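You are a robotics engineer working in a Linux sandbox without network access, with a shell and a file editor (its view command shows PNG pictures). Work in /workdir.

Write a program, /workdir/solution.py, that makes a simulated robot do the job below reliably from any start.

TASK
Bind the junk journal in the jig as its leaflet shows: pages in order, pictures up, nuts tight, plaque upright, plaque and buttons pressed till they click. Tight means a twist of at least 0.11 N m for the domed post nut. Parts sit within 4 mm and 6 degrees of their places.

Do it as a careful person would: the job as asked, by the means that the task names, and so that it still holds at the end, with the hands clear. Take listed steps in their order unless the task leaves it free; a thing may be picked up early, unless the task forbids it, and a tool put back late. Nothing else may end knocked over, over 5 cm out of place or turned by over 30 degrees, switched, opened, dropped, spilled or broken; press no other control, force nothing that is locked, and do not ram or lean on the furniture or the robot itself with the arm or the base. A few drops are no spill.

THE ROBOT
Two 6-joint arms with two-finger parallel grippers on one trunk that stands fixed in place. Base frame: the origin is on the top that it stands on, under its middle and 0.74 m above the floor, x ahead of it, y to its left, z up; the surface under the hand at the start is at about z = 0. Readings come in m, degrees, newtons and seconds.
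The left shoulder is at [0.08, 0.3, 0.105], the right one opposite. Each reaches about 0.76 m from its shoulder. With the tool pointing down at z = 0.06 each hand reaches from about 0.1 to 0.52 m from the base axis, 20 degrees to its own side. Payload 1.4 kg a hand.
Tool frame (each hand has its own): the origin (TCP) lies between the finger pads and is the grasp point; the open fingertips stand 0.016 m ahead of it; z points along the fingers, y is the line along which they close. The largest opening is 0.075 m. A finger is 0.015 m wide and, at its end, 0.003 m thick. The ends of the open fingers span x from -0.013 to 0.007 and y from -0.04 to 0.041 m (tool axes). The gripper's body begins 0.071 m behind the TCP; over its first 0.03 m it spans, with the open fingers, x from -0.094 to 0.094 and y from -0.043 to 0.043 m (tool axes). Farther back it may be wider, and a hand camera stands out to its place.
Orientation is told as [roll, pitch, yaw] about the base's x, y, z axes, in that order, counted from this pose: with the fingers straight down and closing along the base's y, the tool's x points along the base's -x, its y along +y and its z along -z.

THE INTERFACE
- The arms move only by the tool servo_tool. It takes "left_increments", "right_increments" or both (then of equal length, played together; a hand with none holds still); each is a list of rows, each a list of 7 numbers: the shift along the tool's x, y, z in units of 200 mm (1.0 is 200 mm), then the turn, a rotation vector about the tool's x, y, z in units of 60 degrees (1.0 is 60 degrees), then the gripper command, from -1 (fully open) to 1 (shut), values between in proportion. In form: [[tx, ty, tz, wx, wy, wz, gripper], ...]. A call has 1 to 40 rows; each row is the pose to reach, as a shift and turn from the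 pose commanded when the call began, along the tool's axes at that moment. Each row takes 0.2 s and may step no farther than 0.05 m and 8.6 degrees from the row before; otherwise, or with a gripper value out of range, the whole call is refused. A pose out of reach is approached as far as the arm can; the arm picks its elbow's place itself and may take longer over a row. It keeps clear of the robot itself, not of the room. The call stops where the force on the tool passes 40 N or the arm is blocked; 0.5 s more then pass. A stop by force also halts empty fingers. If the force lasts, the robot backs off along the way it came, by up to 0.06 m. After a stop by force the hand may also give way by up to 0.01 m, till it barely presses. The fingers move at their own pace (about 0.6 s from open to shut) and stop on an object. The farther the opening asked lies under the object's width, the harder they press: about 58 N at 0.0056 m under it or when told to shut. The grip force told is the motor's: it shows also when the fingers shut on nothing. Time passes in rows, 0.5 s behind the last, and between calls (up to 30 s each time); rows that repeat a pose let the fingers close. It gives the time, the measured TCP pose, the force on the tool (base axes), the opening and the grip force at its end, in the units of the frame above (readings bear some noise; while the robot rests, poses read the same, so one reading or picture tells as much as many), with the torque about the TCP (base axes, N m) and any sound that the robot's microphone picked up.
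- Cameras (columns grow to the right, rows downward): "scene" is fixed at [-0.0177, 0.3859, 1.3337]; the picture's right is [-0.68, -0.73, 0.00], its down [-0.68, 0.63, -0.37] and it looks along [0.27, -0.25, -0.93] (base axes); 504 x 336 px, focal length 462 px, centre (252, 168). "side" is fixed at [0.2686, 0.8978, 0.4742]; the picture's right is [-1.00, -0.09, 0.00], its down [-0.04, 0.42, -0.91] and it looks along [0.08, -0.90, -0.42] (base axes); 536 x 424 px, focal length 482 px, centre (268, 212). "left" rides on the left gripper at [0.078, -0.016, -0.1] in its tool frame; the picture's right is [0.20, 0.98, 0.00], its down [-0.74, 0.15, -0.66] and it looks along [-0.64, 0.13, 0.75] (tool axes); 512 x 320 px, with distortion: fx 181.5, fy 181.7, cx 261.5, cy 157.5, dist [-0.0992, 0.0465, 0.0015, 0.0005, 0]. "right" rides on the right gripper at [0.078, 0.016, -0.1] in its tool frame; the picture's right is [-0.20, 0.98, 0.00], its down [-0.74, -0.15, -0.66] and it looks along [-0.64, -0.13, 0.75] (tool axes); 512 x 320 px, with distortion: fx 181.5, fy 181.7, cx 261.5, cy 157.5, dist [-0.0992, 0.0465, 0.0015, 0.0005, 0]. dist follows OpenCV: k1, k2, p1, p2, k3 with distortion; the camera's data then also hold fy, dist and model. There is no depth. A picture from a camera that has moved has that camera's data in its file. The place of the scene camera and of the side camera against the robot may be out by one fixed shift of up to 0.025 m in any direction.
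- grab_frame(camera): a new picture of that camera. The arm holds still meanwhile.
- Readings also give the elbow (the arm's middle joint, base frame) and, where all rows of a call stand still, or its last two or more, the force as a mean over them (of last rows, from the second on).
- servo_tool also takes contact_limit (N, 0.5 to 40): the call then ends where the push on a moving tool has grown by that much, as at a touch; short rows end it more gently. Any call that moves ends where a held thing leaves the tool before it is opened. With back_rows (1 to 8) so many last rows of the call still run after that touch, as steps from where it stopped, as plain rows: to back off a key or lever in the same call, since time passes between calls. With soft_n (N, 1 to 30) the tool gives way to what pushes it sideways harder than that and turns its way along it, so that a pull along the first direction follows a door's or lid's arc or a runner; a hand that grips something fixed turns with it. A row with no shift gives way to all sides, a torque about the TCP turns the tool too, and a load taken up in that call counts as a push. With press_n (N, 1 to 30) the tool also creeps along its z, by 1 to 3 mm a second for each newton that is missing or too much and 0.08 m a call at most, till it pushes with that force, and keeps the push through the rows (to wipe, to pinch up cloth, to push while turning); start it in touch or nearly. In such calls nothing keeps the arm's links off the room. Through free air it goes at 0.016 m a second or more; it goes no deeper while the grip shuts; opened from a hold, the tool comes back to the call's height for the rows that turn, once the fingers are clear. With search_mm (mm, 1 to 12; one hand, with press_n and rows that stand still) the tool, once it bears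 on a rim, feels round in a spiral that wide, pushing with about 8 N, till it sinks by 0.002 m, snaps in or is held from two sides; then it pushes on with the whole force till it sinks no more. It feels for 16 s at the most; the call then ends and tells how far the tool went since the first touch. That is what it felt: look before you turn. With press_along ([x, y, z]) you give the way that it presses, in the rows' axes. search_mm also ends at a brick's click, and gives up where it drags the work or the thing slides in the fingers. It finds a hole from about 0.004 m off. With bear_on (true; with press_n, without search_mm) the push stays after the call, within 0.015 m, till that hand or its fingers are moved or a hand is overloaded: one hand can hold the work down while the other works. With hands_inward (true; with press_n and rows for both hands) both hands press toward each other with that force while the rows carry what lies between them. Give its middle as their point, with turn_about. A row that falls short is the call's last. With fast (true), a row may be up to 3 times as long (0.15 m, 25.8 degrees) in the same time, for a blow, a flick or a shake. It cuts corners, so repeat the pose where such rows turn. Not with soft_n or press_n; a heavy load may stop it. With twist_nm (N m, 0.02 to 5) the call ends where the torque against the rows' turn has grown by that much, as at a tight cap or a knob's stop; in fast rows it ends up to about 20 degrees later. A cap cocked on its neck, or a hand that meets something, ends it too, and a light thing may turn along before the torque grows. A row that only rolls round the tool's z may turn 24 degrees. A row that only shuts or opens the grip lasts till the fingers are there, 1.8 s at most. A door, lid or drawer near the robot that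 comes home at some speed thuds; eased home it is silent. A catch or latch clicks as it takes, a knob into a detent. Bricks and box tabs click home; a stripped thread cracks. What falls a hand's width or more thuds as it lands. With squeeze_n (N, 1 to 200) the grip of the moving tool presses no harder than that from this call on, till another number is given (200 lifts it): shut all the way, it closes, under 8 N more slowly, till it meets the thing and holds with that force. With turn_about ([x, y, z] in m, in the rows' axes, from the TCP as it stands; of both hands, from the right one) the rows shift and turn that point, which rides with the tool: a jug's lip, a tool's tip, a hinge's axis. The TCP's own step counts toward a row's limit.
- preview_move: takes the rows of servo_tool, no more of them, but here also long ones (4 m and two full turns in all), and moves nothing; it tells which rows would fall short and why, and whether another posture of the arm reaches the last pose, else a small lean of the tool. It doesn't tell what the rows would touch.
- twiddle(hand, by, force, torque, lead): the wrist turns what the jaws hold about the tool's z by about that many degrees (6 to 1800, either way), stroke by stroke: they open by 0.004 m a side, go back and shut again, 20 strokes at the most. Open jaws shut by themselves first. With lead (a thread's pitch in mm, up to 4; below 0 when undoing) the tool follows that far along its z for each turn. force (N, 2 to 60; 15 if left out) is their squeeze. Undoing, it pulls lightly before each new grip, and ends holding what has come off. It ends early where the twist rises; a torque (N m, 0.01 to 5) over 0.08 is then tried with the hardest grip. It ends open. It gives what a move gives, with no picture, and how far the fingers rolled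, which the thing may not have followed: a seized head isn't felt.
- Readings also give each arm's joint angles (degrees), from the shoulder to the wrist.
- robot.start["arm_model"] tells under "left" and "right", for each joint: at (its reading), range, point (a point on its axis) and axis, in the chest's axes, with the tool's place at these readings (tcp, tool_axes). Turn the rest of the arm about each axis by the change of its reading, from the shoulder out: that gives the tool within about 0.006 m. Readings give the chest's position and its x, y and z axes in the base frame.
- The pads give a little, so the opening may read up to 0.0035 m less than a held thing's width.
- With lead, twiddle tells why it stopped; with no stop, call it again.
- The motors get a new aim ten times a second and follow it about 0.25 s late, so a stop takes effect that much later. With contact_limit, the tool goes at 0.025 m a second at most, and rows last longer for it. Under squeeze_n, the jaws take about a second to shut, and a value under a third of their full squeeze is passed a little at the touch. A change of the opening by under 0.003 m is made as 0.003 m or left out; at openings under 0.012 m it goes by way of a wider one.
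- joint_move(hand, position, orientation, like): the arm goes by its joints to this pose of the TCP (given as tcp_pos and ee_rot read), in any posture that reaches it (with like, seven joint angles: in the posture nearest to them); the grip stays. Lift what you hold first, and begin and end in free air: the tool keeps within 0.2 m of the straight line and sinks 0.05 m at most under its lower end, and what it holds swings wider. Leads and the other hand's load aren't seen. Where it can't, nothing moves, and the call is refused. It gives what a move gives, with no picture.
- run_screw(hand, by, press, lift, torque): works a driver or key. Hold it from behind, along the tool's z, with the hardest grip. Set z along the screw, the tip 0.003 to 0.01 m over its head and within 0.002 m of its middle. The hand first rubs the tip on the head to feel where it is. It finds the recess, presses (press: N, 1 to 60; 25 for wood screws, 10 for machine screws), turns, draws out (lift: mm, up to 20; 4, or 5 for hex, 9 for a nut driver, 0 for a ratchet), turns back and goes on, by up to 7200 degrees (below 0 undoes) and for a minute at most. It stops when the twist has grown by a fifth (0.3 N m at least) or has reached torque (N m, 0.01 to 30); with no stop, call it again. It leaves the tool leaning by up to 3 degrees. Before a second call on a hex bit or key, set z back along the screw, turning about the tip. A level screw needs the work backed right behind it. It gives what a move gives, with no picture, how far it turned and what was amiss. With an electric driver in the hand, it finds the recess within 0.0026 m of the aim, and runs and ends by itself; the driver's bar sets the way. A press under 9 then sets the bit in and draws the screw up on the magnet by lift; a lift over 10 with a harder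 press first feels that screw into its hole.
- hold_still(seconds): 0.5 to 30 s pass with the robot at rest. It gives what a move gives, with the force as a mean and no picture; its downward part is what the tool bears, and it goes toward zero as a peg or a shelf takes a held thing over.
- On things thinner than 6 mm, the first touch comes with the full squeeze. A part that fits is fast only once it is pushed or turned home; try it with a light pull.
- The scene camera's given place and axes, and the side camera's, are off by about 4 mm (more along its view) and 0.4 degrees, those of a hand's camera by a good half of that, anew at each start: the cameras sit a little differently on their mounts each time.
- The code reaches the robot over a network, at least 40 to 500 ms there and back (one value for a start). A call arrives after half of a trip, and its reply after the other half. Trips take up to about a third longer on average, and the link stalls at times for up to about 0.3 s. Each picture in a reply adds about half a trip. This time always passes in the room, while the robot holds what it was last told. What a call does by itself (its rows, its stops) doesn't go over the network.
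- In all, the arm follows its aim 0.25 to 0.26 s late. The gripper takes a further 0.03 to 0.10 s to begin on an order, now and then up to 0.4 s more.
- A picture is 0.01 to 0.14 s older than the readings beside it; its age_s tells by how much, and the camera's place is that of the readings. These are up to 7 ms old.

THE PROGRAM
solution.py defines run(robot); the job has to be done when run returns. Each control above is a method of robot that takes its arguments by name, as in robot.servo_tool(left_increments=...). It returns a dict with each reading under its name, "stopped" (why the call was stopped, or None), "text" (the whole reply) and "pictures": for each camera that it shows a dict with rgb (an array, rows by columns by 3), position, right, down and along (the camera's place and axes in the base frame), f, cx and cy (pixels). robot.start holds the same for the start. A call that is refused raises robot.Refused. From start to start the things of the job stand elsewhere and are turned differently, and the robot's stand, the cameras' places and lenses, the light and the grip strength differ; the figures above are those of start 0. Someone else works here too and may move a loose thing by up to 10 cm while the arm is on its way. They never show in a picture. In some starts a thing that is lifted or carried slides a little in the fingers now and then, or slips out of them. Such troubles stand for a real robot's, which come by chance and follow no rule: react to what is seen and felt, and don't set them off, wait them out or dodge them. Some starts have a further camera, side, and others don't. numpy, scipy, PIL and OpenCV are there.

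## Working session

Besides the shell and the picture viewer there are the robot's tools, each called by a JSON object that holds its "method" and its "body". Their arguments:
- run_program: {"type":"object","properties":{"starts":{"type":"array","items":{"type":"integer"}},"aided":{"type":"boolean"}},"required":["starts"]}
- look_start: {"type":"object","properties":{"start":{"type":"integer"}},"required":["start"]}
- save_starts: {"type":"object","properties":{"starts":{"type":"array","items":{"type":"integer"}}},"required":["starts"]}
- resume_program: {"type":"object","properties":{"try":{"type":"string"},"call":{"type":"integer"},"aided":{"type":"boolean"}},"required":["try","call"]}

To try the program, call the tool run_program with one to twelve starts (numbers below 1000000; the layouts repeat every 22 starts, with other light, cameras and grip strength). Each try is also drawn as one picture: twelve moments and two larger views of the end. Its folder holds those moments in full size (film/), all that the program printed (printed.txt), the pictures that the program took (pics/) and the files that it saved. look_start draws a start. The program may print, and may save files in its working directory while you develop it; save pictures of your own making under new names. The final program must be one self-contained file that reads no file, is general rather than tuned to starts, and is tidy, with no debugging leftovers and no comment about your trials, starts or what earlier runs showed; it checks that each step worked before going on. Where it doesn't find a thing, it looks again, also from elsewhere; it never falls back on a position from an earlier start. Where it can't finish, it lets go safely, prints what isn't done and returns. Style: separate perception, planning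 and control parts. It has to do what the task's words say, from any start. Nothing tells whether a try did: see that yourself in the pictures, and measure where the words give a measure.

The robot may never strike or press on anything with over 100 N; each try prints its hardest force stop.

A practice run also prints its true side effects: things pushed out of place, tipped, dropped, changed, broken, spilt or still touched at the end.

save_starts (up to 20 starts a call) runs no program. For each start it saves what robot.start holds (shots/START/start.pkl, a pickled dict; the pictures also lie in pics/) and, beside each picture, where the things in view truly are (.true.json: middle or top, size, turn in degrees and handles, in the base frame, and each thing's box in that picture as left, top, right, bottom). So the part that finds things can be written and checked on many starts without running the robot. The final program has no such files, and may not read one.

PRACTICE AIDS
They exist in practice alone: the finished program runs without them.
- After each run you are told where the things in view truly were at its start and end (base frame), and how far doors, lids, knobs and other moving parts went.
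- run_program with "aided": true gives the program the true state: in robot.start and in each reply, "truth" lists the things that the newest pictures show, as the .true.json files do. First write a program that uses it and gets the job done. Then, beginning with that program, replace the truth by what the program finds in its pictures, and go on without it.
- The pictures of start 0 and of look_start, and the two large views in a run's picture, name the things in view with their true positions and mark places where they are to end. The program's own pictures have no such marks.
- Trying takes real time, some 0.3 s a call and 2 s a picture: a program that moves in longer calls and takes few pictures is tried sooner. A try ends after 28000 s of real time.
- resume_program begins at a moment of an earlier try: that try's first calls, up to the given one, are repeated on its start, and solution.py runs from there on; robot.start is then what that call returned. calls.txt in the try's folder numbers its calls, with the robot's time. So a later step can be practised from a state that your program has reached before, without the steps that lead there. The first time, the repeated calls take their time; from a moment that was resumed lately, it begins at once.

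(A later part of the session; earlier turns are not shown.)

{"method": "run_program", "body": {"starts": [44,45,46,47,48,49,50,51,52,53,54]}}

```text
start 44: the program ran to its end; ended at 2570 s after 957 calls; force stops 0; side effects: none; picture: runs/024_start44/film.png
truly, at the start (base frame, m): blue card page middle [0.396, -0.116, 0.098], turned -90.0 degrees; ledger page middle [0.243, -0.117, 0.074], turned -90.0 degrees; red card page middle [0.472, -0.116, 0.11], turned -90.0 degrees; green card page middle [0.345, -0.116, 0.09], turned -90.0 degrees; ledger page middle [0.268, -0.117, 0.078], turned -90.0 degrees; pink card page middle [0.447, -0.116, 0.106], turned -90.0 degrees; ledger page middle [0.294, -0.117, 0.082], turned -90.0 degrees; yellow card page middle [0.37, -0.116, 0.094], turned -90.0 degrees; purple card page middle [0.421, -0.116, 0.102], turned -90.0 degrees; ledger page middle [0.319, -0.117, 0.086], turned -90.0 degrees; front cover middle [0.496, -0.115, 0.117], turned -90.0 degrees; spine strip middle [0.41, 0.375, 0.018], turned -90.0 degrees; brass washer middle [0.45, 0.295, 0.018], turned 90.0 degrees; brass washer middle [0.405, 0.295, 0.018], turned 90.0 degrees; domed post nut middle [0.438, 0.44, 0.009], turned 126.0 degrees; snap button middle [0.284, 0.063, 0.004], turned -160.0 degrees
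truly, at the end (base frame, m): blue card page middle [0.32, 0.143, 0.044], turned -90.0 degrees; ledger page middle [0.32, 0.143, 0.045], turned -90.0 degrees; red card page middle [0.32, 0.143, 0.046], turned -90.0 degrees; green card page middle [0.32, 0.143, 0.047], turned -90.0 degrees; ledger page middle [0.32, 0.143, 0.048], turned -90.0 degrees; pink card page middle [0.32, 0.143, 0.049], turned -90.0 degrees; ledger page middle [0.32, 0.143, 0.05], turned -90.0 degrees; yellow card page middle [0.32, 0.142, 0.051], turned -90.0 degrees; purple card page middle [0.32, 0.143, 0.052], turned -90.0 degrees; ledger page middle [0.32, 0.143, 0.053], turned -90.0 degrees; front cover middle [0.32, 0.141, 0.057], turned -90.0 degrees; spine strip middle [0.32, 0.178, 0.06], turned -90.0 degrees; brass washer middle [0.28, 0.178, 0.063], turned 163.0 degrees; brass washer middle [0.36, 0.179, 0.063], turned 164.0 degrees; domed post nut middle [0.28, 0.178, 0.072], turned 180.0 degrees; snap button middle [0.28, 0.131, 0.062], turned -100.0 degrees
again, because the nut doesn't go on
The journal is bound.
calls 957 t 2569.6 cpu 89

start 45: the program ran to its end; ended at 1146 s after 513 calls; force stops 0; side effects: none; picture: runs/024_start45/film.png
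truly, at the start (base frame, m): blue card page middle [0.373, -0.211, 0.098], turned -83.0 degrees; ledger page middle [0.222, -0.233, 0.074], turned -83.0 degrees; red card page middle [0.449, -0.202, 0.11], turned -83.0 degrees; green card page middle [0.323, -0.218, 0.09], turned -83.0 degrees; ledger page middle [0.247, -0.228, 0.078], turned -83.0 degrees; pink card page middle [0.424, -0.205, 0.106], turned -83.0 degrees; ledger page middle [0.266, -0.225, 0.082], turned -83.0 degrees; yellow card page middle [0.348, -0.214, 0.094], turned -83.0 degrees; purple card page middle [0.399, -0.208, 0.102], turned -83.0 degrees; ledger page middle [0.298, -0.223, 0.086], turned -83.0 degrees; front cover middle [0.466, -0.198, 0.117], turned -82.0 degrees; spine strip middle [0.31, 0.275, 0.018], turned -90.0 degrees; brass washer middle [0.35, 0.195, 0.018], turned 90.0 degrees; brass washer middle [0.305, 0.195, 0.018], turned 90.0 degrees; domed post nut middle [0.389, 0.128, 0.009], turned 15.0 degrees; snap button middle [0.091, 0.093, 0.004], turned -178.0 degrees
truly, at the end (base frame, m): blue card page middle [0.219, 0.043, 0.045], turned -90.0 degrees; ledger page middle [0.219, 0.043, 0.045], turned -90.0 degrees; red card page middle [0.22, 0.043, 0.046], turned -90.0 degrees; green card page middle [0.219, 0.043, 0.047], turned -90.0 degrees; ledger page middle [0.219, 0.043, 0.048], turned -90.0 degrees; pink card page middle [0.219, 0.043, 0.049], turned -90.0 degrees; ledger page middle [0.22, 0.043, 0.05], turned -90.0 degrees; yellow card page middle [0.309, -0.188, 0.093], turned -85.0 degrees; purple card page middle [0.36, -0.185, 0.101], turned -85.0 degrees; ledger page middle [0.259, -0.195, 0.085], turned -85.0 degrees; front cover middle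 [0.434, -0.178, 0.116], turned -85.0 degrees; spine strip middle [0.31, 0.275, 0.018], turned -90.0 degrees; brass washer middle [0.35, 0.195, 0.018], turned 90.0 degrees; brass washer middle [0.305, 0.195, 0.018], turned 90.0 degrees; domed post nut middle [0.389, 0.128, 0.009], turned 15.0 degrees; snap button middle [0.091, 0.093, 0.004], turned -178.0 degrees
again, because the ledger sheet sticks in its slot
again, because the ledger sheet sticks in its slot
again, because the ledger sheet isn't where it was
again, because the ledger sheet sticks in its slot
again, because the yellow sheet isn't where it was
Not done: yellow sheet, purple sheet, ledger sheet, cover sheet, strip, washer, washer, nut, nut, plaque, button, button; the rack was not found.
calls 513 t 1145.6 cpu 49

start 46: the program ran to its end; ended at 112 s after 44 calls; force stops 1, the hardest at 40 N; side effects: none; picture: runs/024_start46/film.png
truly, at the start (base frame, m): blue card page middle [0.349, -0.134, 0.098], turned -92.0 degrees; ledger page middle [0.196, -0.129, 0.074], turned -92.0 degrees; red card page middle [0.426, -0.137, 0.11], turned -92.0 degrees; green card page middle [0.298, -0.132, 0.09], turned -92.0 degrees; ledger page middle [0.222, -0.129, 0.078], turned -92.0 degrees; pink card page middle [0.4, -0.136, 0.106], turned -92.0 degrees; ledger page middle [0.247, -0.13, 0.082], turned -92.0 degrees; yellow card page middle [0.324, -0.133, 0.094], turned -92.0 degrees; purple card page middle [0.375, -0.135, 0.102], turned -92.0 degrees; ledger page middle [0.273, -0.131, 0.086], turned -92.0 degrees; front cover middle [0.45, -0.138, 0.117], turned -92.0 degrees; spine strip middle [0.406, 0.37, 0.018], turned -90.0 degrees; brass washer middle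 [0.446, 0.29, 0.018], turned 90.0 degrees; brass washer middle [0.401, 0.29, 0.018], turned 90.0 degrees; domed post nut middle [0.275, 0.413, 0.01], turned 178.0 degrees; snap button middle [0.469, 0.105, 0.004], turned 117.0 degrees
truly, at the end (base frame, m): blue card page middle [0.447, 0.011, 0.098], turned -63.0 degrees; ledger page middle [0.301, -0.066, 0.074], turned -63.0 degrees; red card page middle [0.517, 0.041, 0.11], turned -63.0 degrees; green card page middle [0.402, -0.014, 0.09], turned -63.0 degrees; ledger page middle [0.322, -0.057, 0.078], turned -63.0 degrees; pink card page middle [0.494, 0.03, 0.106], turned -63.0 degrees; ledger page middle [0.358, -0.039, 0.082], turned -63.0 degrees; yellow card page middle [0.426, -0.005, 0.094], turned -63.0 degrees; purple card page middle [0.472, 0.018, 0.102], turned -63.0 degrees; ledger page middle [0.379, -0.024, 0.086], turned -63.0 degrees; front cover middle [0.539, 0.053, 0.117], turned -63.0 degrees; spine strip middle [0.406, 0.37, 0.018], turned -90.0 degrees; brass washer middle [0.446, 0.29, 0.018], turned 90.0 degrees; brass washer middle [0.401, 0.29, 0.018], turned 90.0 degrees; domed post nut middle [0.275, 0.413, 0.01], turned 178.0 degrees; snap button middle [0.469, 0.105, 0.004], turned 117.0 degrees
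again, because the left arm was stopped: stopped in row 6 (left hand): the arm was blocked (hand on something outside); the commanded pose is now the measured one
again, because the left hand's camera doesn't see the jig well
again, because the left arm was stopped: stopped in row 6 (left hand): the force on the tool passed its limit at 40 N (the readings are from after the stop); the commanded pose is now the measured one
Not done: blue sheet, ledger sheet, red sheet, green sheet, ledger sheet, pink sheet, ledger sheet, yellow sheet, purple sheet, ledger sheet, cover sheet, strip, washer, washer, nut, nut, plaque, button, button; the left hand's camera doesn't see the jig well.
calls 44 t 111.6 cpu 6

start 47: the program ran to its end; ended at 2288 s after 942 calls; force stops 0; side effects: jj back was pushed out of place; picture: runs/024_start47/film.png
truly, at the start (base frame, m): blue card page middle [0.344, -0.137, 0.098], turned -72.0 degrees; ledger page middle [0.198, -0.184, 0.074], turned -72.0 degrees; red card page middle [0.417, -0.114, 0.11], turned -72.0 degrees; green card page middle [0.296, -0.153, 0.09], turned -72.0 degrees; ledger page middle [0.223, -0.176, 0.078], turned -72.0 degrees; pink card page middle [0.393, -0.122, 0.106], turned -72.0 degrees; ledger page middle [0.247, -0.168, 0.082], turned -72.0 degrees; yellow card page middle [0.32, -0.145, 0.094], turned -72.0 degrees; purple card page middle [0.369, -0.13, 0.102], turned -72.0 degrees; ledger page middle [0.271, -0.161, 0.086], turned -72.0 degrees; front cover middle [0.44, -0.107, 0.117], turned -72.0 degrees; spine strip middle [0.409, 0.343, 0.018], turned -99.0 degrees; brass washer middle [0.436, 0.258, 0.018], turned 81.0 degrees; brass washer middle [0.392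, 0.265, 0.018], turned 81.0 degrees; domed post nut middle [0.459, 0.072, 0.009], turned 170.0 degrees; snap button middle [0.162, 0.076, 0.004], turned -50.0 degrees
truly, at the end (base frame, m): blue card page middle [0.391, 0.342, 0.021], turned -49.0 degrees; ledger page middle [0.391, 0.342, 0.022], turned -49.0 degrees; red card page middle [0.391, 0.342, 0.023], turned -49.0 degrees; green card page middle [0.391, 0.342, 0.024], turned -49.0 degrees; ledger page middle [0.391, 0.342, 0.025], turned -49.0 degrees; pink card page middle [0.39, 0.342, 0.026], turned -49.0 degrees; ledger page middle [0.391, 0.342, 0.027], turned -49.0 degrees; yellow card page middle [0.391, 0.342, 0.028], turned -49.0 degrees; purple card page middle [0.39, 0.342, 0.029], turned -49.0 degrees; ledger page middle [0.39, 0.342, 0.03], turned -49.0 degrees; front cover middle [0.392, 0.341, 0.034], turned -49.0 degrees; spine strip middle [0.367, 0.369, 0.035], turned -49.0 degrees; brass washer middle [0.336, 0.343, 0.037], turned 180.0 degrees; brass washer middle [0.396, 0.395, 0.039], turned -162.0 degrees; domed post nut middle [0.336, 0.343, 0.046], turned -96.0 degrees; snap button middle [0.162, 0.076, 0.004], turned -50.0 degrees
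again, because the nut isn't where it was
again, because the left arm was stopped: stopped in row 6 (left hand): the held thing left the tool; the commanded pose is now the measured one
again, because the left hand has lost what it held
again, because the nut doesn't go on
Not done: nut, plaque, button, button; the nut has come off its post.
calls 942 t 2288.2 cpu 97

start 48: the program ran to its end; ended at 2058 s after 864 calls; force stops 0; side effects: none; picture: runs/024_start48/film.png
truly, at the start (base frame, m): blue card page middle [0.355, -0.171, 0.098], turned -114.0 degrees; ledger page middle [0.215, -0.108, 0.074], turned -114.0 degrees; red card page middle [0.425, -0.202, 0.11], turned -114.0 degrees; green card page middle [0.308, -0.15, 0.09], turned -114.0 degrees; ledger page middle [0.239, -0.118, 0.078], turned -114.0 degrees; pink card page middle [0.401, -0.192, 0.106], turned -114.0 degrees; ledger page middle [0.262, -0.129, 0.082], turned -114.0 degrees; yellow card page middle [0.332, -0.16, 0.094], turned -114.0 degrees; purple card page middle [0.378, -0.181, 0.102], turned -114.0 degrees; ledger page middle [0.285, -0.139, 0.086], turned -114.0 degrees; front cover middle [0.447, -0.213, 0.117], turned -114.0 degrees; spine strip middle [0.36, 0.325, 0.018], turned -90.0 degrees; brass washer middle [0.4, 0.245, 0.018], turned 90.0 degrees; brass washer middle [0.355, 0.245, 0.018], turned 90.0 degrees; domed post nut middle [0.366, 0.186, 0.009], turned 64.0 degrees; snap button middle [0.328, 0.199, 0.009], turned -10.0 degrees
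truly, at the end (base frame, m): blue card page middle [0.269, 0.093, 0.044], turned -90.0 degrees; ledger page middle [0.269, 0.093, 0.045], turned -90.0 degrees; red card page middle [0.269, 0.093, 0.046], turned -90.0 degrees; green card page middle [0.269, 0.093, 0.047], turned -90.0 degrees; ledger page middle [0.269, 0.093, 0.048], turned -90.0 degrees; pink card page middle [0.27, 0.093, 0.049], turned -90.0 degrees; ledger page middle [0.269, 0.093, 0.05], turned -90.0 degrees; yellow card page middle [0.269, 0.093, 0.051], turned -89.0 degrees; purple card page middle [0.271, 0.093, 0.052], turned -89.0 degrees; ledger page middle [0.27, 0.093, 0.053], turned -89.0 degrees; front cover middle [0.27, 0.091, 0.057], turned -90.0 degrees; spine strip middle [0.27, 0.128, 0.06], turned -90.0 degrees; brass washer middle [0.229, 0.128, 0.063], turned 135.0 degrees; brass washer middle [0.31, 0.129, 0.063], turned 150.0 degrees; domed post nut middle [0.23, 0.129, 0.072], turned 71.0 degrees; snap button middle [0.262, 0.08, 0.062], turned -105.0 degrees
The journal is bound.
calls 864 t 2058.3 cpu 88

start 49: the program ran to its end; ended at 2594 s after 954 calls; force stops 0; side effects: none; picture: runs/024_start49/film.png
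truly, at the start (base frame, m): blue card page middle [0.321, -0.106, 0.098], turned -70.0 degrees; ledger page middle [0.178, -0.159, 0.074], turned -70.0 degrees; red card page middle [0.393, -0.08, 0.11], turned -70.0 degrees; green card page middle [0.274, -0.124, 0.09], turned -70.0 degrees; ledger page middle [0.202, -0.15, 0.078], turned -70.0 degrees; pink card page middle [0.369, -0.089, 0.106], turned -70.0 degrees; ledger page middle [0.226, -0.142, 0.082], turned -70.0 degrees; yellow card page middle [0.297, -0.115, 0.094], turned -70.0 degrees; purple card page middle [0.345, -0.097, 0.102], turned -70.0 degrees; ledger page middle [0.25, -0.133, 0.086], turned -70.0 degrees; front cover middle [0.416, -0.071, 0.117], turned -70.0 degrees; spine strip middle [0.364, 0.358, 0.018], turned -98.0 degrees; brass washer middle [0.393, 0.273, 0.018], turned 82.0 degrees; brass washer middle [0.349, 0.279, 0.018], turned 82.0 degrees; domed post nut middle [0.357, 0.24, 0.017], turned 151.0 degrees; snap button middle [0.351, 0.038, 0.004], turned 168.0 degrees
truly, at the end (base frame, m): blue card page middle [0.319, 0.143, 0.044], turned -90.0 degrees; ledger page middle [0.319, 0.143, 0.045], turned -90.0 degrees; red card page middle [0.319, 0.143, 0.046], turned -90.0 degrees; green card page middle [0.319, 0.143, 0.047], turned -90.0 degrees; ledger page middle [0.319, 0.143, 0.048], turned -90.0 degrees; pink card page middle [0.319, 0.143, 0.049], turned -90.0 degrees; ledger page middle [0.319, 0.143, 0.05], turned -90.0 degrees; yellow card page middle [0.321, 0.143, 0.051], turned -90.0 degrees; purple card page middle [0.319, 0.143, 0.052], turned -90.0 degrees; ledger page middle [0.319, 0.143, 0.053], turned -90.0 degrees; front cover middle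 [0.319, 0.141, 0.057], turned -90.0 degrees; spine strip middle [0.32, 0.179, 0.06], turned -90.0 degrees; brass washer middle [0.28, 0.179, 0.063], turned 142.0 degrees; brass washer middle [0.36, 0.179, 0.063], turned 151.0 degrees; domed post nut middle [0.36, 0.179, 0.072], turned 32.0 degrees; snap button middle [0.279, 0.131, 0.062], turned 138.0 degrees
The journal is bound.
calls 954 t 2593.8 cpu 91

start 50: the program ran to its end; ended at 2267 s after 997 calls; force stops 0; side effects: none; picture: runs/024_start50/film.png
truly, at the start (base frame, m): blue card page middle [0.283, -0.532, 0.098], turned -68.0 degrees; ledger page middle [0.141, -0.589, 0.074], turned -68.0 degrees; red card page middle [0.354, -0.503, 0.11], turned -68.0 degrees; green card page middle [0.236, -0.551, 0.09], turned -68.0 degrees; ledger page middle [0.165, -0.579, 0.078], turned -68.0 degrees; pink card page middle [0.33, -0.512, 0.106], turned -68.0 degrees; ledger page middle [0.188, -0.57, 0.082], turned -68.0 degrees; yellow card page middle [0.259, -0.541, 0.094], turned -68.0 degrees; purple card page middle [0.307, -0.522, 0.102], turned -68.0 degrees; ledger page middle [0.212, -0.56, 0.086], turned -68.0 degrees; front cover middle [0.377, -0.494, 0.117], turned -68.0 degrees; spine strip middle [0.42, -0.019, 0.018], turned -91.0 degrees; brass washer middle [0.459, -0.1, 0.018], turned 89.0 degrees; brass washer middle [0.414, -0.099, 0.018], turned 89.0 degrees; domed post nut middle [0.332, -0.171, 0.009], turned -166.0 degrees; snap button middle [0.263, -0.406, 0.004], turned -62.0 degrees
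truly, at the end (base frame, m): blue card page middle [0.32, -0.258, 0.044], turned -90.0 degrees; ledger page middle [0.32, -0.258, 0.045], turned -90.0 degrees; red card page middle [0.32, -0.258, 0.046], turned -90.0 degrees; green card page middle [0.321, -0.258, 0.047], turned -90.0 degrees; ledger page middle [0.321, -0.258, 0.048], turned -90.0 degrees; pink card page middle [0.32, -0.258, 0.049], turned -90.0 degrees; ledger page middle [0.32, -0.258, 0.05], turned -90.0 degrees; yellow card page middle [0.321, -0.258, 0.051], turned -90.0 degrees; purple card page middle [0.32, -0.258, 0.052], turned -90.0 degrees; ledger page middle [0.32, -0.258, 0.053], turned -90.0 degrees; front cover middle [0.321, -0.26, 0.057], turned -90.0 degrees; spine strip middle [0.32, -0.222, 0.06], turned -90.0 degrees; brass washer middle [0.281, -0.222, 0.063], turned 127.0 degrees; brass washer middle [0.361, -0.221, 0.063], turned 171.0 degrees; domed post nut middle [0.28, -0.222, 0.072], turned 155.0 degrees; snap button middle [0.313, -0.27, 0.062], turned -62.0 degrees
again, because the ledger sheet doesn't go onto the posts
again, because the nut isn't where it was
The journal is bound.
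calls 997 t 2266.6 cpu 102

start 51: the program ran to its end; ended at 2179 s after 909 calls; force stops 0; side effects: none; picture: runs/024_start51/film.png
truly, at the start (base frame, m): blue card page middle [0.343, -0.487, 0.098], turned -80.0 degrees; ledger page middle [0.192, -0.514, 0.074], turned -80.0 degrees; red card page middle [0.419, -0.474, 0.11], turned -80.0 degrees; green card page middle [0.293, -0.496, 0.09], turned -80.0 degrees; ledger page middle [0.218, -0.509, 0.078], turned -80.0 degrees; pink card page middle [0.393, -0.478, 0.106], turned -80.0 degrees; ledger page middle [0.243, -0.505, 0.082], turned -80.0 degrees; yellow card page middle [0.318, -0.492, 0.094], turned -80.0 degrees; purple card page middle [0.368, -0.483, 0.102], turned -80.0 degrees; ledger page middle [0.268, -0.5, 0.086], turned -80.0 degrees; front cover middle [0.443, -0.47, 0.117], turned -80.0 degrees; spine strip middle [0.397, -0.051, 0.018], turned -96.0 degrees; brass washer middle [0.429, -0.135, 0.018], turned 84.0 degrees; brass washer middle [0.384, -0.13, 0.018], turned 84.0 degrees; domed post nut middle [0.464, -0.345, 0.009], turned -11.0 degrees; snap button middle [0.177, -0.286, 0.004], turned -16.0 degrees
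truly, at the end (base frame, m): blue card page middle [0.32, -0.258, 0.044], turned -90.0 degrees; ledger page middle [0.321, -0.258, 0.045], turned -90.0 degrees; red card page middle [0.32, -0.258, 0.046], turned -90.0 degrees; green card page middle [0.321, -0.258, 0.047], turned -90.0 degrees; ledger page middle [0.321, -0.258, 0.048], turned -90.0 degrees; pink card page middle [0.32, -0.258, 0.049], turned -90.0 degrees; ledger page middle [0.32, -0.258, 0.05], turned -90.0 degrees; yellow card page middle [0.321, -0.258, 0.051], turned -90.0 degrees; purple card page middle [0.32, -0.258, 0.052], turned -90.0 degrees; ledger page middle [0.32, -0.258, 0.053], turned -90.0 degrees; front cover middle [0.321, -0.26, 0.057], turned -90.0 degrees; spine strip middle [0.32, -0.223, 0.06], turned -90.0 degrees; brass washer middle [0.28, -0.223, 0.063], turned 172.0 degrees; brass washer middle [0.36, -0.221, 0.063], turned 174.0 degrees; domed post nut middle [0.28, -0.222, 0.072], turned 52.0 degrees; snap button middle [0.281, -0.27, 0.062], turned 150.0 degrees
again, because no hand finds a place to look from
again, because no hand finds a place to look from
again, because no hand finds a place to look from
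again, because no hand finds a place to look from
again, because no hand finds a place to look from
again, because no hand finds a place to look from
again, because no hand finds a place to look from
The journal is bound.
calls 909 t 2178.4 cpu 90

start 52: the program ran to its end; ended at 1855 s after 758 calls; force stops 0; side effects: none; picture: runs/024_start52/film.png
truly, at the start (base frame, m): blue card page middle [0.357, -0.084, 0.098], turned -69.0 degrees; ledger page middle [0.214, -0.138, 0.074], turned -69.0 degrees; red card page middle [0.428, -0.057, 0.11], turned -69.0 degrees; green card page middle [0.309, -0.102, 0.09], turned -69.0 degrees; ledger page middle [0.237, -0.129, 0.078], turned -69.0 degrees; pink card page middle [0.404, -0.066, 0.106], turned -69.0 degrees; ledger page middle [0.261, -0.12, 0.082], turned -69.0 degrees; yellow card page middle [0.333, -0.093, 0.094], turned -69.0 degrees; purple card page middle [0.381, -0.075, 0.102], turned -69.0 degrees; ledger page middle [0.285, -0.111, 0.086], turned -69.0 degrees; front cover middle [0.451, -0.049, 0.117], turned -69.0 degrees; spine strip middle [0.41, 0.375, 0.018], turned -90.0 degrees; brass washer middle [0.45, 0.295, 0.018], turned 90.0 degrees; brass washer middle [0.405, 0.295, 0.018], turned 90.0 degrees; domed post nut middle [0.511, 0.317, 0.009], turned -113.0 degrees; snap button middle [0.224, 0.317, 0.004], turned 53.0 degrees
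truly, at the end (base frame, m): blue card page middle [0.319, 0.143, 0.045], turned -90.0 degrees; ledger page middle [0.319, 0.143, 0.045], turned -90.0 degrees; red card page middle [0.319, 0.143, 0.046], turned -90.0 degrees; green card page middle [0.319, 0.143, 0.047], turned -90.0 degrees; ledger page middle [0.319, 0.143, 0.048], turned -90.0 degrees; pink card page middle [0.319, 0.143, 0.049], turned -90.0 degrees; ledger page middle [0.319, 0.143, 0.05], turned -90.0 degrees; yellow card page middle [0.319, 0.143, 0.051], turned -90.0 degrees; purple card page middle [0.319, 0.143, 0.052], turned -90.0 degrees; ledger page middle [0.319, 0.143, 0.053], turned -90.0 degrees; front cover middle [0.321, 0.141, 0.057], turned -90.0 degrees; spine strip middle [0.32, 0.179, 0.06], turned -90.0 degrees; brass washer middle [0.28, 0.178, 0.063], turned -4.0 degrees; brass washer middle [0.297, 0.456, 0.001], turned 105.0 degrees; domed post nut middle [0.511, 0.317, 0.009], turned -113.0 degrees; snap button middle [0.224, 0.317, 0.004], turned 53.0 degrees
again, because the cover sheet doesn't lie flat on the stack
again, because the washer doesn't go on
again, because no hand can take the washer where it lies
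again, because no hand can take the washer where it lies
again, because no hand can take the washer where it lies
Not done: washer, nut, nut, plaque, button, button; no hand can take the washer where it lies.
calls 758 t 1854.5 cpu 76

start 53: the program ran to its end; ended at 2095 s after 822 calls; force stops 0; side effects: none; picture: runs/024_start53/film.png
truly, at the start (base frame, m): blue card page middle [0.365, -0.1, 0.098], turned -109.0 degrees; ledger page middle [0.22, -0.05, 0.074], turned -109.0 degrees; red card page middle [0.437, -0.125, 0.11], turned -109.0 degrees; green card page middle [0.317, -0.084, 0.09], turned -109.0 degrees; ledger page middle [0.244, -0.059, 0.078], turned -109.0 degrees; pink card page middle [0.413, -0.117, 0.106], turned -109.0 degrees; ledger page middle [0.269, -0.067, 0.082], turned -109.0 degrees; yellow card page middle [0.341, -0.092, 0.094], turned -109.0 degrees; purple card page middle [0.389, -0.108, 0.102], turned -109.0 degrees; ledger page middle [0.293, -0.075, 0.086], turned -109.0 degrees; front cover middle [0.46, -0.133, 0.117], turned -109.0 degrees; spine strip middle [0.41, 0.375, 0.018], turned -90.0 degrees; brass washer middle [0.45, 0.295, 0.018], turned 90.0 degrees; brass washer middle [0.405, 0.295, 0.018], turned 90.0 degrees; domed post nut middle [0.148, 0.162, 0.009], turned -121.0 degrees; snap button middle [0.168, 0.116, 0.004], turned -74.0 degrees
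truly, at the end (base frame, m): blue card page middle [0.32, 0.142, 0.044], turned -90.0 degrees; ledger page middle [0.32, 0.142, 0.045], turned -90.0 degrees; red card page middle [0.32, 0.142, 0.046], turned -90.0 degrees; green card page middle [0.32, 0.142, 0.047], turned -90.0 degrees; ledger page middle [0.321, 0.142, 0.048], turned -90.0 degrees; pink card page middle [0.32, 0.142, 0.049], turned -90.0 degrees; ledger page middle [0.321, 0.142, 0.05], turned -90.0 degrees; yellow card page middle [0.321, 0.141, 0.051], turned -90.0 degrees; purple card page middle [0.321, 0.142, 0.052], turned -89.0 degrees; ledger page middle [0.321, 0.142, 0.053], turned -89.0 degrees; front cover middle [0.321, 0.14, 0.057], turned -90.0 degrees; spine strip middle [0.32, 0.178, 0.06], turned -89.0 degrees; brass washer middle [0.28, 0.178, 0.063], turned 150.0 degrees; brass washer middle [0.36, 0.178, 0.063], turned 164.0 degrees; domed post nut middle [0.36, 0.178, 0.072], turned -43.0 degrees; snap button middle [0.313, 0.13, 0.062], turned -14.0 degrees
The journal is bound.
calls 822 t 2094.6 cpu 80

start 54: the program ran to its end; ended at 2120 s after 928 calls; force stops 0; side effects: none; picture: runs/024_start54/film.png
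truly, at the start (base frame, m): blue card page middle [0.335, -0.074, 0.098], turned -67.0 degrees; ledger page middle [0.194, -0.133, 0.074], turned -67.0 degrees; red card page middle [0.405, -0.044, 0.11], turned -67.0 degrees; green card page middle [0.288, -0.093, 0.09], turned -67.0 degrees; ledger page middle [0.217, -0.123, 0.078], turned -67.0 degrees; pink card page middle [0.382, -0.054, 0.106], turned -67.0 degrees; ledger page middle [0.241, -0.113, 0.082], turned -67.0 degrees; yellow card page middle [0.311, -0.083, 0.094], turned -67.0 degrees; purple card page middle [0.358, -0.064, 0.102], turned -67.0 degrees; ledger page middle [0.264, -0.103, 0.086], turned -67.0 degrees; front cover middle [0.428, -0.035, 0.117], turned -67.0 degrees; spine strip middle [0.368, 0.292, 0.018], turned -95.0 degrees; brass washer middle [0.401, 0.209, 0.018], turned 85.0 degrees; brass washer middle [0.356, 0.213, 0.018], turned 85.0 degrees; domed post nut middle [0.442, 0.387, 0.009], turned -137.0 degrees; snap button middle [0.158, 0.3, 0.004], turned -112.0 degrees
truly, at the end (base frame, m): blue card page middle [0.27, 0.092, 0.044], turned -90.0 degrees; ledger page middle [0.27, 0.092, 0.045], turned -90.0 degrees; green card page middle [0.27, 0.092, 0.047], turned -90.0 degrees; ledger page middle [0.27, 0.092, 0.048], turned -90.0 degrees; ledger page middle [0.27, 0.092, 0.05], turned -90.0 degrees; yellow card page middle [0.271, 0.092, 0.051], turned -90.0 degrees; purple card page middle [0.269, 0.092, 0.052], turned -90.0 degrees; ledger page middle [0.271, 0.092, 0.053], turned -90.0 degrees; front cover middle [0.27, 0.09, 0.057], turned -90.0 degrees; spine strip middle [0.271, 0.128, 0.06], turned -90.0 degrees; brass washer middle [0.31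, 0.127, 0.063], turned 142.0 degrees; domed post nut middle [0.23, 0.128, 0.072], turned -99.0 degrees; snap button middle [0.262, 0.08, 0.062], turned 51.0 degrees; domed post nut middle [0.31, 0.128, 0.072], turned 30.0 degrees; snap button middle [0.23, 0.081, 0.062], turned -120.0 degrees; title plaque middle [0.298, 0.08, 0.062], turned -91.0 degrees
again, because the left arm was stopped: stopped in row 1 (left hand): the held thing left the tool; the commanded pose is now the measured one
again, because the left hand has lost what it held
The journal is bound.
calls 928 t 2119.8 cpu 97
```

```bash
cd /workdir
cat lg.sh; W=220 ./lg.sh 024_start46 | head -60; cat runs/024_start46/calls.txt | head -60
```

```text
#!/bin/bash
# lg.sh RUN [from-pattern] : short log
d=$(ls -d /workdir/runs/*$1 | tail -1)
grep -v "\] move\|learnt\|checkpoint\|^    \|^  *\^" $d/log.txt | sed -e 's/ [0-9]*s c[0-9]*\]/]/' -e 's/  */ /g' -e 's/\[ /[/g' -e 's/ \]/]/g' | cut -c1-${W:-170}
[0] scene jig [0.4964 -0.2619 0.0003] 0.138 rack [0.4878 -0.4625 0.0001] -30.018 0.074
[10] #1 cal match 0.07/341 d [20.9 37.5 -10.6] [3.4 -1.3 1.4] left
[12] #2 cal match 0.08/436 d [26.1 59.4 33.4] [4.4 -4.2 3.3] left
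[14] #3 cal match 0.11/303 d [-49.8 36.9 -21.5] [2.9 5.4 -0.7] left
[15] AGAIN the left arm was stopped: stopped in row 6 (left hand): the arm was blocked (hand on something outside); the commanded pose is now the measured one 
[18] #4 cal match 0.03/486 d [39.5 31.9 35.6] [3.2 -5.2 1.] left
[21] #5 cal match 0.04/450 d [-55.1 -2.8 21.6] [-1.1 4.2 -2.4] left
[23] #6 cal match 0.05/321 d [-3.3 35.2 -17.8] [3.5 -0.2 -0.9] left
[25] #7 cal match 0.04/132 d [-2.1 26.5 -27.4] [3.8 0.6 0.2] left
[25] AGAIN the left hand's camera doesn't see the jig well 
[27] #8 cal match 0.04/377 d [12.4 26.5 -3.] [2.3 -1. 1.2] left
[29] #9 cal match 0.05/382 d [23.8 -28. 31.5] [-1.8 -4. -2.3] left
[31] #10 cal match 0.01/177 d [-19.7 -28.3 -14.] [-2.5 2.4 -1.] left
[33] #11 cal match 0.08/465 d [27.8 -30. 36.7] [-3.3 -3.3 1.3] left
[36] #12 cal match 0.05/526 d [-27.5 -9.5 18.8] [-1.7 2.9 -0.2] left
[38] #13 cal match 0.06/407 d [-39.9 -1.2 10.3] [-0.4 2.9 -1.9] left
[39] AGAIN the left arm was stopped: stopped in row 6 (left hand): the force on the tool passed its limit at 40 N (the readings are from after the stop); the commanded pose is now the measured one 
[42] #14 cal match 0.03/442 d [-28.1 -22.6 20.4] [-2. 1. -2.3] left
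[42] GAVE UP Traceback (most recent call last):
 File "/workdir/src/z_run.py", line 5, in run
 File "/workdir/src/g_task.py", line 50, in survey
 File "/workdir/src/f_control.py", line 22, in persist
 File "/workdir/src/g_task.py", line 50, in <lambda>
 File "/workdir/src/g_task.py", line 90, in calibrate
<run_path>.Trouble: the left hand's camera doesn't see the jig well

1 2.1 s joint_move
2 5.4 s servo_tool
3 7.2 s servo_tool
4 8.6 s servo_tool
5 9.7 s joint_move
6 14.4 s servo_tool
7 16.1 s servo_tool
8 17.4 s servo_tool
9 21.8 s servo_tool
10 22.2 s grab_frame
11 25.6 s servo_tool
12 26.1 s grab_frame
13 32.9 s servo_tool
14 33.4 s grab_frame
15 36.6 s servo_tool
16 37.7 s joint_move
17 41.3 s servo_tool
18 41.7 s grab_frame
19 51.1 s servo_tool
20 53.1 s servo_tool
21 53.6 s grab_frame
22 56.2 s servo_tool
23 56.5 s grab_frame
24 59.9 s servo_tool
25 60.3 s grab_frame
26 69.7 s servo_tool
27 70.1 s grab_frame
28 73.5 s servo_tool
29 74.0 s grab_frame
30 79.8 s servo_tool
31 80.2 s grab_frame
32 82.9 s servo_tool
33 83.3 s grab_frame
34 92.9 s servo_tool
35 94.3 s servo_tool
36 94.8 s grab_frame
37 97.5 s servo_tool
38 97.8 s grab_frame
39 100.4 s servo_tool
40 101.5 s joint_move
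41 103.5 s servo_tool
42 103.9 s grab_frame
43 110.3 s servo_tool
44 111.6 s servo_tool
```

View /workdir/runs/024_start46/film.png

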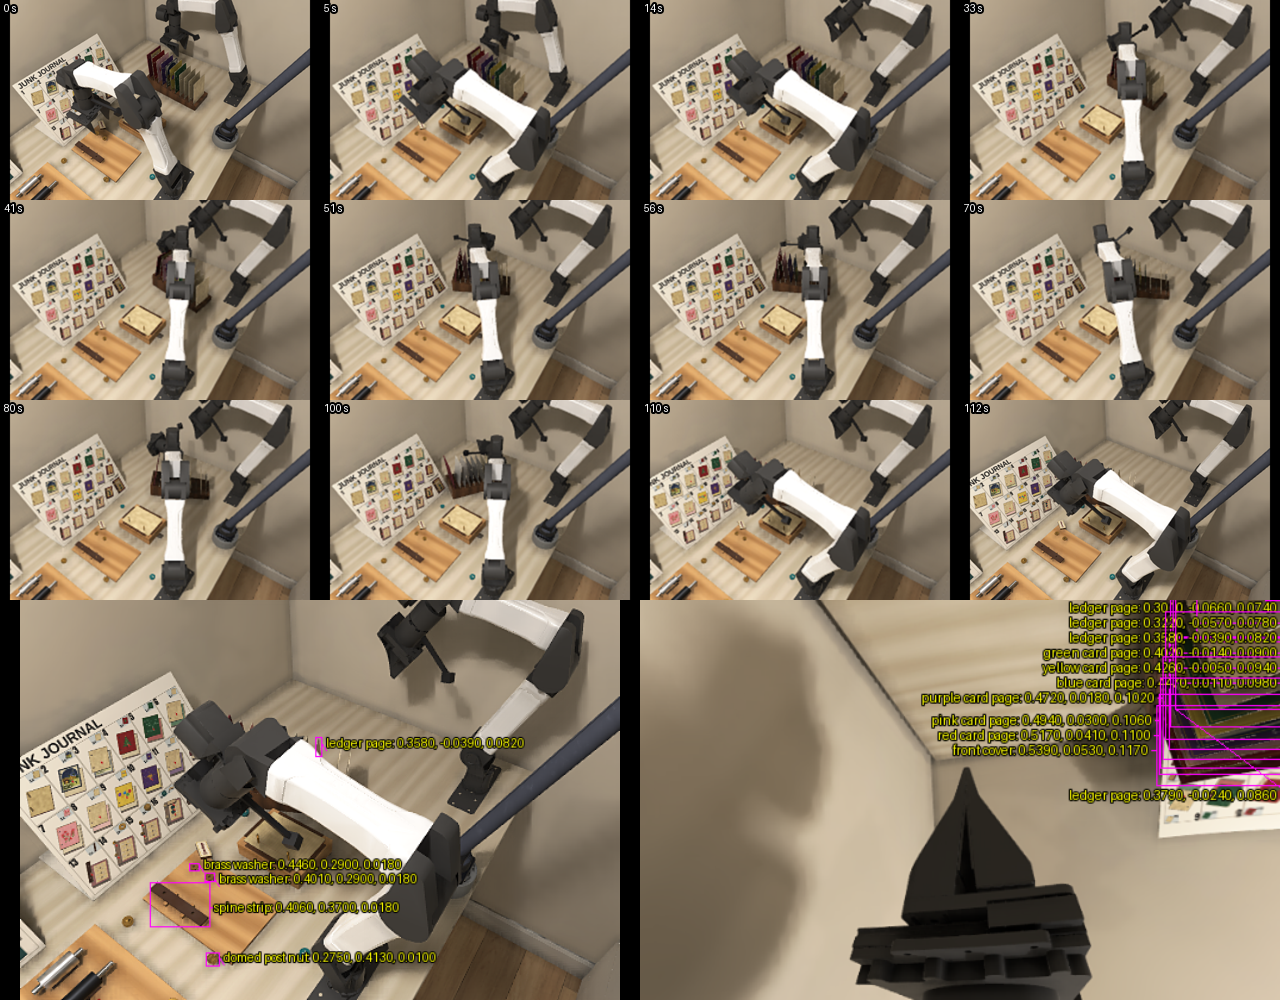

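```bash
cd /workdir && for s in 44 45 46 47 48 49 50 51 52 53 54; do head -1 runs/024_start$s/log.txt | cut -c1-160; done; W=200 ./lg.sh 024_start47 | awk '/grasp nut/{f=1} f' | head -120
```

```text
[0 0s c2] scene jig [0.3149 0.1514 0.0018] 0.481 rack [ 0.3585 -0.1077  0.0044] 1.274 0.528
[0 0s c3] scene jig [0.2227 0.0512 0.0026] 0.405 rack [ 0.3451 -0.2065  0.0032] 6.980 0.381
[0 0s c1] scene jig [ 0.4964 -0.2619  0.0003] 0.138 rack [ 0.4878 -0.4625  0.0001] -30.018 0.074
[0 0s c2] scene jig [0.3118 0.1389 0.0009] 0.480 rack [ 0.3058 -0.1483  0.0046] 18.273 0.623
[0 0s c2] scene jig [0.267  0.1039 0.0023] 0.505 rack [ 0.3221 -0.1464  0.0038] -25.014 0.453
[0 0s c2] scene jig [0.3242 0.1558 0.0012] 0.442 rack [ 0.2912 -0.1072  0.0027] 20.900 0.514
[0 0s c2] scene jig [ 0.3202 -0.275   0.0014] 0.505 rack [ 0.252  -0.5588  0.0036] 22.101 0.601
[0 0s c1] scene jig [ 0.3331 -0.2623  0.0024] 0.516 rack [ 0.3251 -0.495   0.0027] 10.373 0.609
[0 0s c2] scene jig [0.327  0.1424 0.0017] 0.506 rack [ 0.333  -0.0976  0.0059] 20.780 0.525
[0 0s c3] scene jig [0.3342 0.1473 0.0037] 0.553 rack [ 0.3489 -0.0842  0.0025] -18.849 0.406
[0 0s c2] scene jig [0.2726 0.0863 0.0017] 0.469 rack [ 0.3069 -0.0914  0.0052] 22.859 0.552
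[752] grasp nut left True tip [0. 0. 2.75] tool z [0. 0. -1.]
[755] #174 ready_nut match 0.01/26 d [-0. -0. -0.] [0. 0. 0.]
[755] AGAIN the nut isn't where it was 
[760] #175 lying_nut match 0.01/40 d [-0. 0. 0.] [-0. 0. 0.] 90 [477.5 61.6 10.]
[762] #176 lying_nut match 0.40/28 d [-0.5 -0.8 0.] [0. 0. 0.] 0 [400.2 44.3 0.]
[762] grasp nut left True tip [0. 0. 2.75] tool z [0. 0. -1.]
[765] #177 ready_nut match 0.54/26 d [0.9 2.6 -0.] [0. 0. 0.]
[768] touch gap 2.732 rise 0.231 short [-0.6417 1.4305 -3.7308]
[770] #178 at_nut [-0.0116 0.4156 -0.0847]
[771] gripped 0.018 56.900
[775] #179 jig match 0.35/621 d [0.3 1.5 0.5] [0.2 0. 0.2]
[775] #180 held_nut match 0.43/19 d [0.7 0.1 0.] [-0. -0. 0.] tilt 0.581 [0.43, 0.42]
[776] rim -1.909 [2.2, -2.8, 9.7]
[777] peck [0. 0. 0.] [-0.8 -1.2 0.1] [1.5, -1.4, 7.9]
[778] peck [0.2 0.2 0.] [0.9 -1.9 -2.7] [-2.3, 1.9, 1.4]
[779] stroke 120 0 [120 -120] [-0.8 -0.4 2.8] [0.13, -0.01, 0.06]
[783] stroke 360 0 [120 -120] [-0.5 -0.7 2.3] [0.06, -0.07, 0.06]
[787] stroke 600 0 [120 -120] [-1.3 -0.8 1.5] [0.12, 0.09, 0.06]
[791] stroke 840 0 [120 -120] [-1.6 -1.3 1.5] [0.02, -0.11, 0.07]
[795] stroke 1080 0 [120 -120] [-1.3 -1.1 0.9] [0.05, 0.06, 0.05]
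[799] stroke 1320 0 [120 -120] [-2.2 -0.9 1.5] [0.13, 0.17, 0.03]
[803] stroke 1560 0 [120 -120] [-1. -0.8 -0.4] [0.1, -0.04, 0.07]
[807] stroke 1800 0 [120 -120] [-0.5 -0.6 -0.4] [0.07, 0.1, 0.03]
[811] stroke 2040 0 [120 -120] [-2.1 -1.5 -0.3] [-0.02, 0.03, 0.06]
[815] stroke 2160 1 [120 -120] [3.1 -3.2 -1.5] [-0.06, 0.12, -0.1]
[820] stroke 2168 2 [120 -120] [1.2 -1.2 -1.1] [-0.01, -0.16, -0.15]
[823] #181 home_nut match 0.24/26 d [-0.2 0.5 0.] [0. 0. 0.]
[827] #182 lying_nut match 0.44/31 d [0. -0.8 -0.] [0. 0. 0.] 0 [472.7 161.3 -0.]
[827] grasp nut left True tip [0. 0. 2.75] tool z [0. 0. -1.]
[831] #183 ready_nut match 0.55/26 d [1.1 -2.4 0.] [0. 0. 0.]
[834] touch gap 2.759 rise 0.671 short [-0.1609 0.8499 -4.1705]
[836] #184 at_nut [1.4541 -0.4603 1.9367]
[837] gripped 0.019 57.200
[840] AGAIN the left arm was stopped: stopped in row 6 (left hand): the held thing left the tool; the commanded pose is now the measured one 
[840] AGAIN the left hand has lost what it held 
[846] #185 survey 1011
[848] #186 survey 513
[850] #187 survey 268
[852] #188 survey 143
[854] #189 survey 65
[856] #190 survey 46
[856] hints [('button', 1.3, [-0.206, 0.088]), ('button', 2.7, [-0.192, 0.092]), ('button', 2.6, [-0.159, -0.065]), ('plaque', 1.4, [0.106, 0.3]), ('brass', 2.4, [0.128, 0.061])]
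[858] #191 lying_nut match 0.40/26 d [-0.3 -0.2 -0.] [0. 0. 0.] 0 [457.4 197.8 -0.]
[858] grasp nut left True tip [0. 0. 2.75] tool z [0. 0. -1.]
[861] #192 ready_nut match 0.19/25 d [0.6 0.9 0.] [0. 0. 0.]
[864] touch gap 2.755 rise 0.518 short [-0.5716 1.4335 -4.0194]
[866] #193 at_nut [0.8825 -0.5345 -0.4448]
[867] gripped 0.018 57.300
[871] #194 jig match 0.48/524 d [1.2 -0.1 0.6] [0.1 0.1 0.6]
[871] #195 held_nut match 0.23/25 d [0.3 1.2 0.1] [-0. 0. 0.] tilt 0.193 [0.23, 0.3]
[872] rim -1.184 [2.8, -1.8, 7.6]
[873] peck [0. 0. 0.] [1.3 -2. 0.2] [4.5, -0.7, 8.7]
[874] peck [0. 0. 0.] [1.8 -0.8 0.6] [3.8, -1.4, 3.8]
[875] peck [-0.2 0. 0.] [1.5 -0.1 0.6] [4.5, -2.3, 5.3]
[876] peck [-0.5 0. 0.] [1.7 0.2 0.4] [1.6, -1.2, 2.8]
[877] peck [-0.5 0. 0.] [1.5 0.4 0.7] [3.3, -2.3, 5.6]
[878] peck [-0.5 0. 0.] [1.6 0.3 0.6] [3.5, -0.8, 5.6]
[879] peck [-0.5 0. 0.] [0.7 0.8 0.3] [3.4, -1.8, 5.6]
[880] peck [-0.8 -0.2 0.] [1.3 -0.7 0.4] [3.7, -1.5, 5.0]
[881] peck [-0.8 -0.2 0.] [1.6 -0.3 0.4] [3.9, -2.3, 5.7]
[883] #196 jig match 0.49/501 d [0.4 0.1 0.8] [0.1 0.1 0.5]
[883] #197 held_nut match 0.27/24 d [0.4 1.6 0.1] [-0. 0. 0.] tilt 0.350 [0.27, 0.3]
[884] rim -4.748 [3.0, -1.1, 6.8]
[885] peck [0. 0. 0.] [1. -1.9 -0.1] [4.6, -3.0, 8.6]
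[886] peck [0. 0.2 0.] [1. -1.5 0.6] [4.2, -3.6, 5.2]
[887] peck [-0.2 0.2 0.] [1.2 -1. 0.3] [2.0, -2.7, 3.8]
[888] peck [-0.2 0.2 0.] [1.1 -1.2 0.3] [1.3, -2.8, 4.4]
[889] peck [-0.2 0.5 0.] [1. -1. 0.5] [1.0, -2.6, 3.9]
[890] peck [-0.2 0.5 0.] [0.8 -1.4 0.5] [3.8, -2.5, 4.1]
[891] peck [-0.2 0.5 0.] [1.1 -1.2 0.6] [6.1, -3.7, 5.8]
[892] peck [-0.5 0.5 0.] [1.2 -1.4 0.3] [4.1, -3.3, 6.4]
[893] peck [-0.5 0.5 0.] [1. -1. 0.3] [2.9, -3.0, 5.5]
[895] #198 jig match 0.21/476 d [-0. 1.7 -1.6] [0.2 0. -0.]
[895] #199 held_nut match 0.25/25 d [0. -0.2 -0.] [-0. 0. 0.] tilt 0.729 [0.25, 0.27]
[896] rim -1.624 [2.9, -1.5, 7.5]
[897] peck [0. 0. 0.] [4.9 -3.1 -0.] [3.9, -0.3, 8.5]
[898] peck [0. 0. 0.] [5.1 -1. 0.6] [2.1, -1.8, 3.5]
[899] peck [0. 0. 0.] [6.2 -1.5 0.5] [4.0, -3.3, 5.4]
[900] peck [0. 0. 0.] [7.4 -2. -0.1] [1.3, -2.1, 3.1]
[901] peck [0. 0. 0.] [7.6 -1.8 -0.2] [0.9, -1.4, 2.6]
[902] peck [0. 0. 0.] [6.3 -0.9 0.6] [3.6, -1.3, 4.3]
[903] peck [0. 0. 0.] [6. -0.5 0.4] [2.7, -1.5, 4.7]
[904] peck [0. 0. 0.] [6.3 -1.9 0.5] [4.5, -2.1, 6.0]
[905] peck [0. 0. 0.] [7.3 -2. 0.3] [4.2, -2.0, 5.6]
[906] AGAIN the nut doesn't go on 
[911] #200 down_nut [-1.109 -0.8755 -1.232]
[916] #201 lying_nut match 0.55/28 d [-1.2 0.3 0.] [0. 0. 0.] 0 [305. 439.9 0.]
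[916] grasp nut left True tip [0. 0. 2.75] tool z [0. 0. -1.]
[920] #202 ready_nut match 0.48/26 d [1.7 -3.2 0.] [0. 0. 0.]
[923] touch gap 2.799 rise 0.941 short [-0.2612 0.872 -4.4418]
[925] #203 at_nut [-0.6701 -0.9147 0.4875]
[926] gripped 0.019 57.300
[930] #204 jig match 0.16/389 d [-1. 0.2 0.3] [0.1 0. -0.2]
[930] #205 held_nut match 0.42/25 d [-0. 0.7 -0.1] [0. 0. -0.] tilt 0.378 [0.42, 0.44]
[931] rim -8.803 [-0.3, -0.8, -0.2]
[932] peck [0. 0. 0.] [-0.4 -0.1 -7.8] [0.8, 0.4, 0.5]
[933] stroke 120 0 [104 -120] [0.5 -0.4 -9.8] [-0.04, -0.02, 0.01]
[936] GAVE UP Traceback (most recent call last):
 File "/workdir/src/z_run.py", line 15, in run
 File "/workdir/src/i_parts.py", line 101, in mount
 File "/workdir/src/i_parts.py", line 289, in screw_down
<run_path>.Trouble: the nut has come off its post
```

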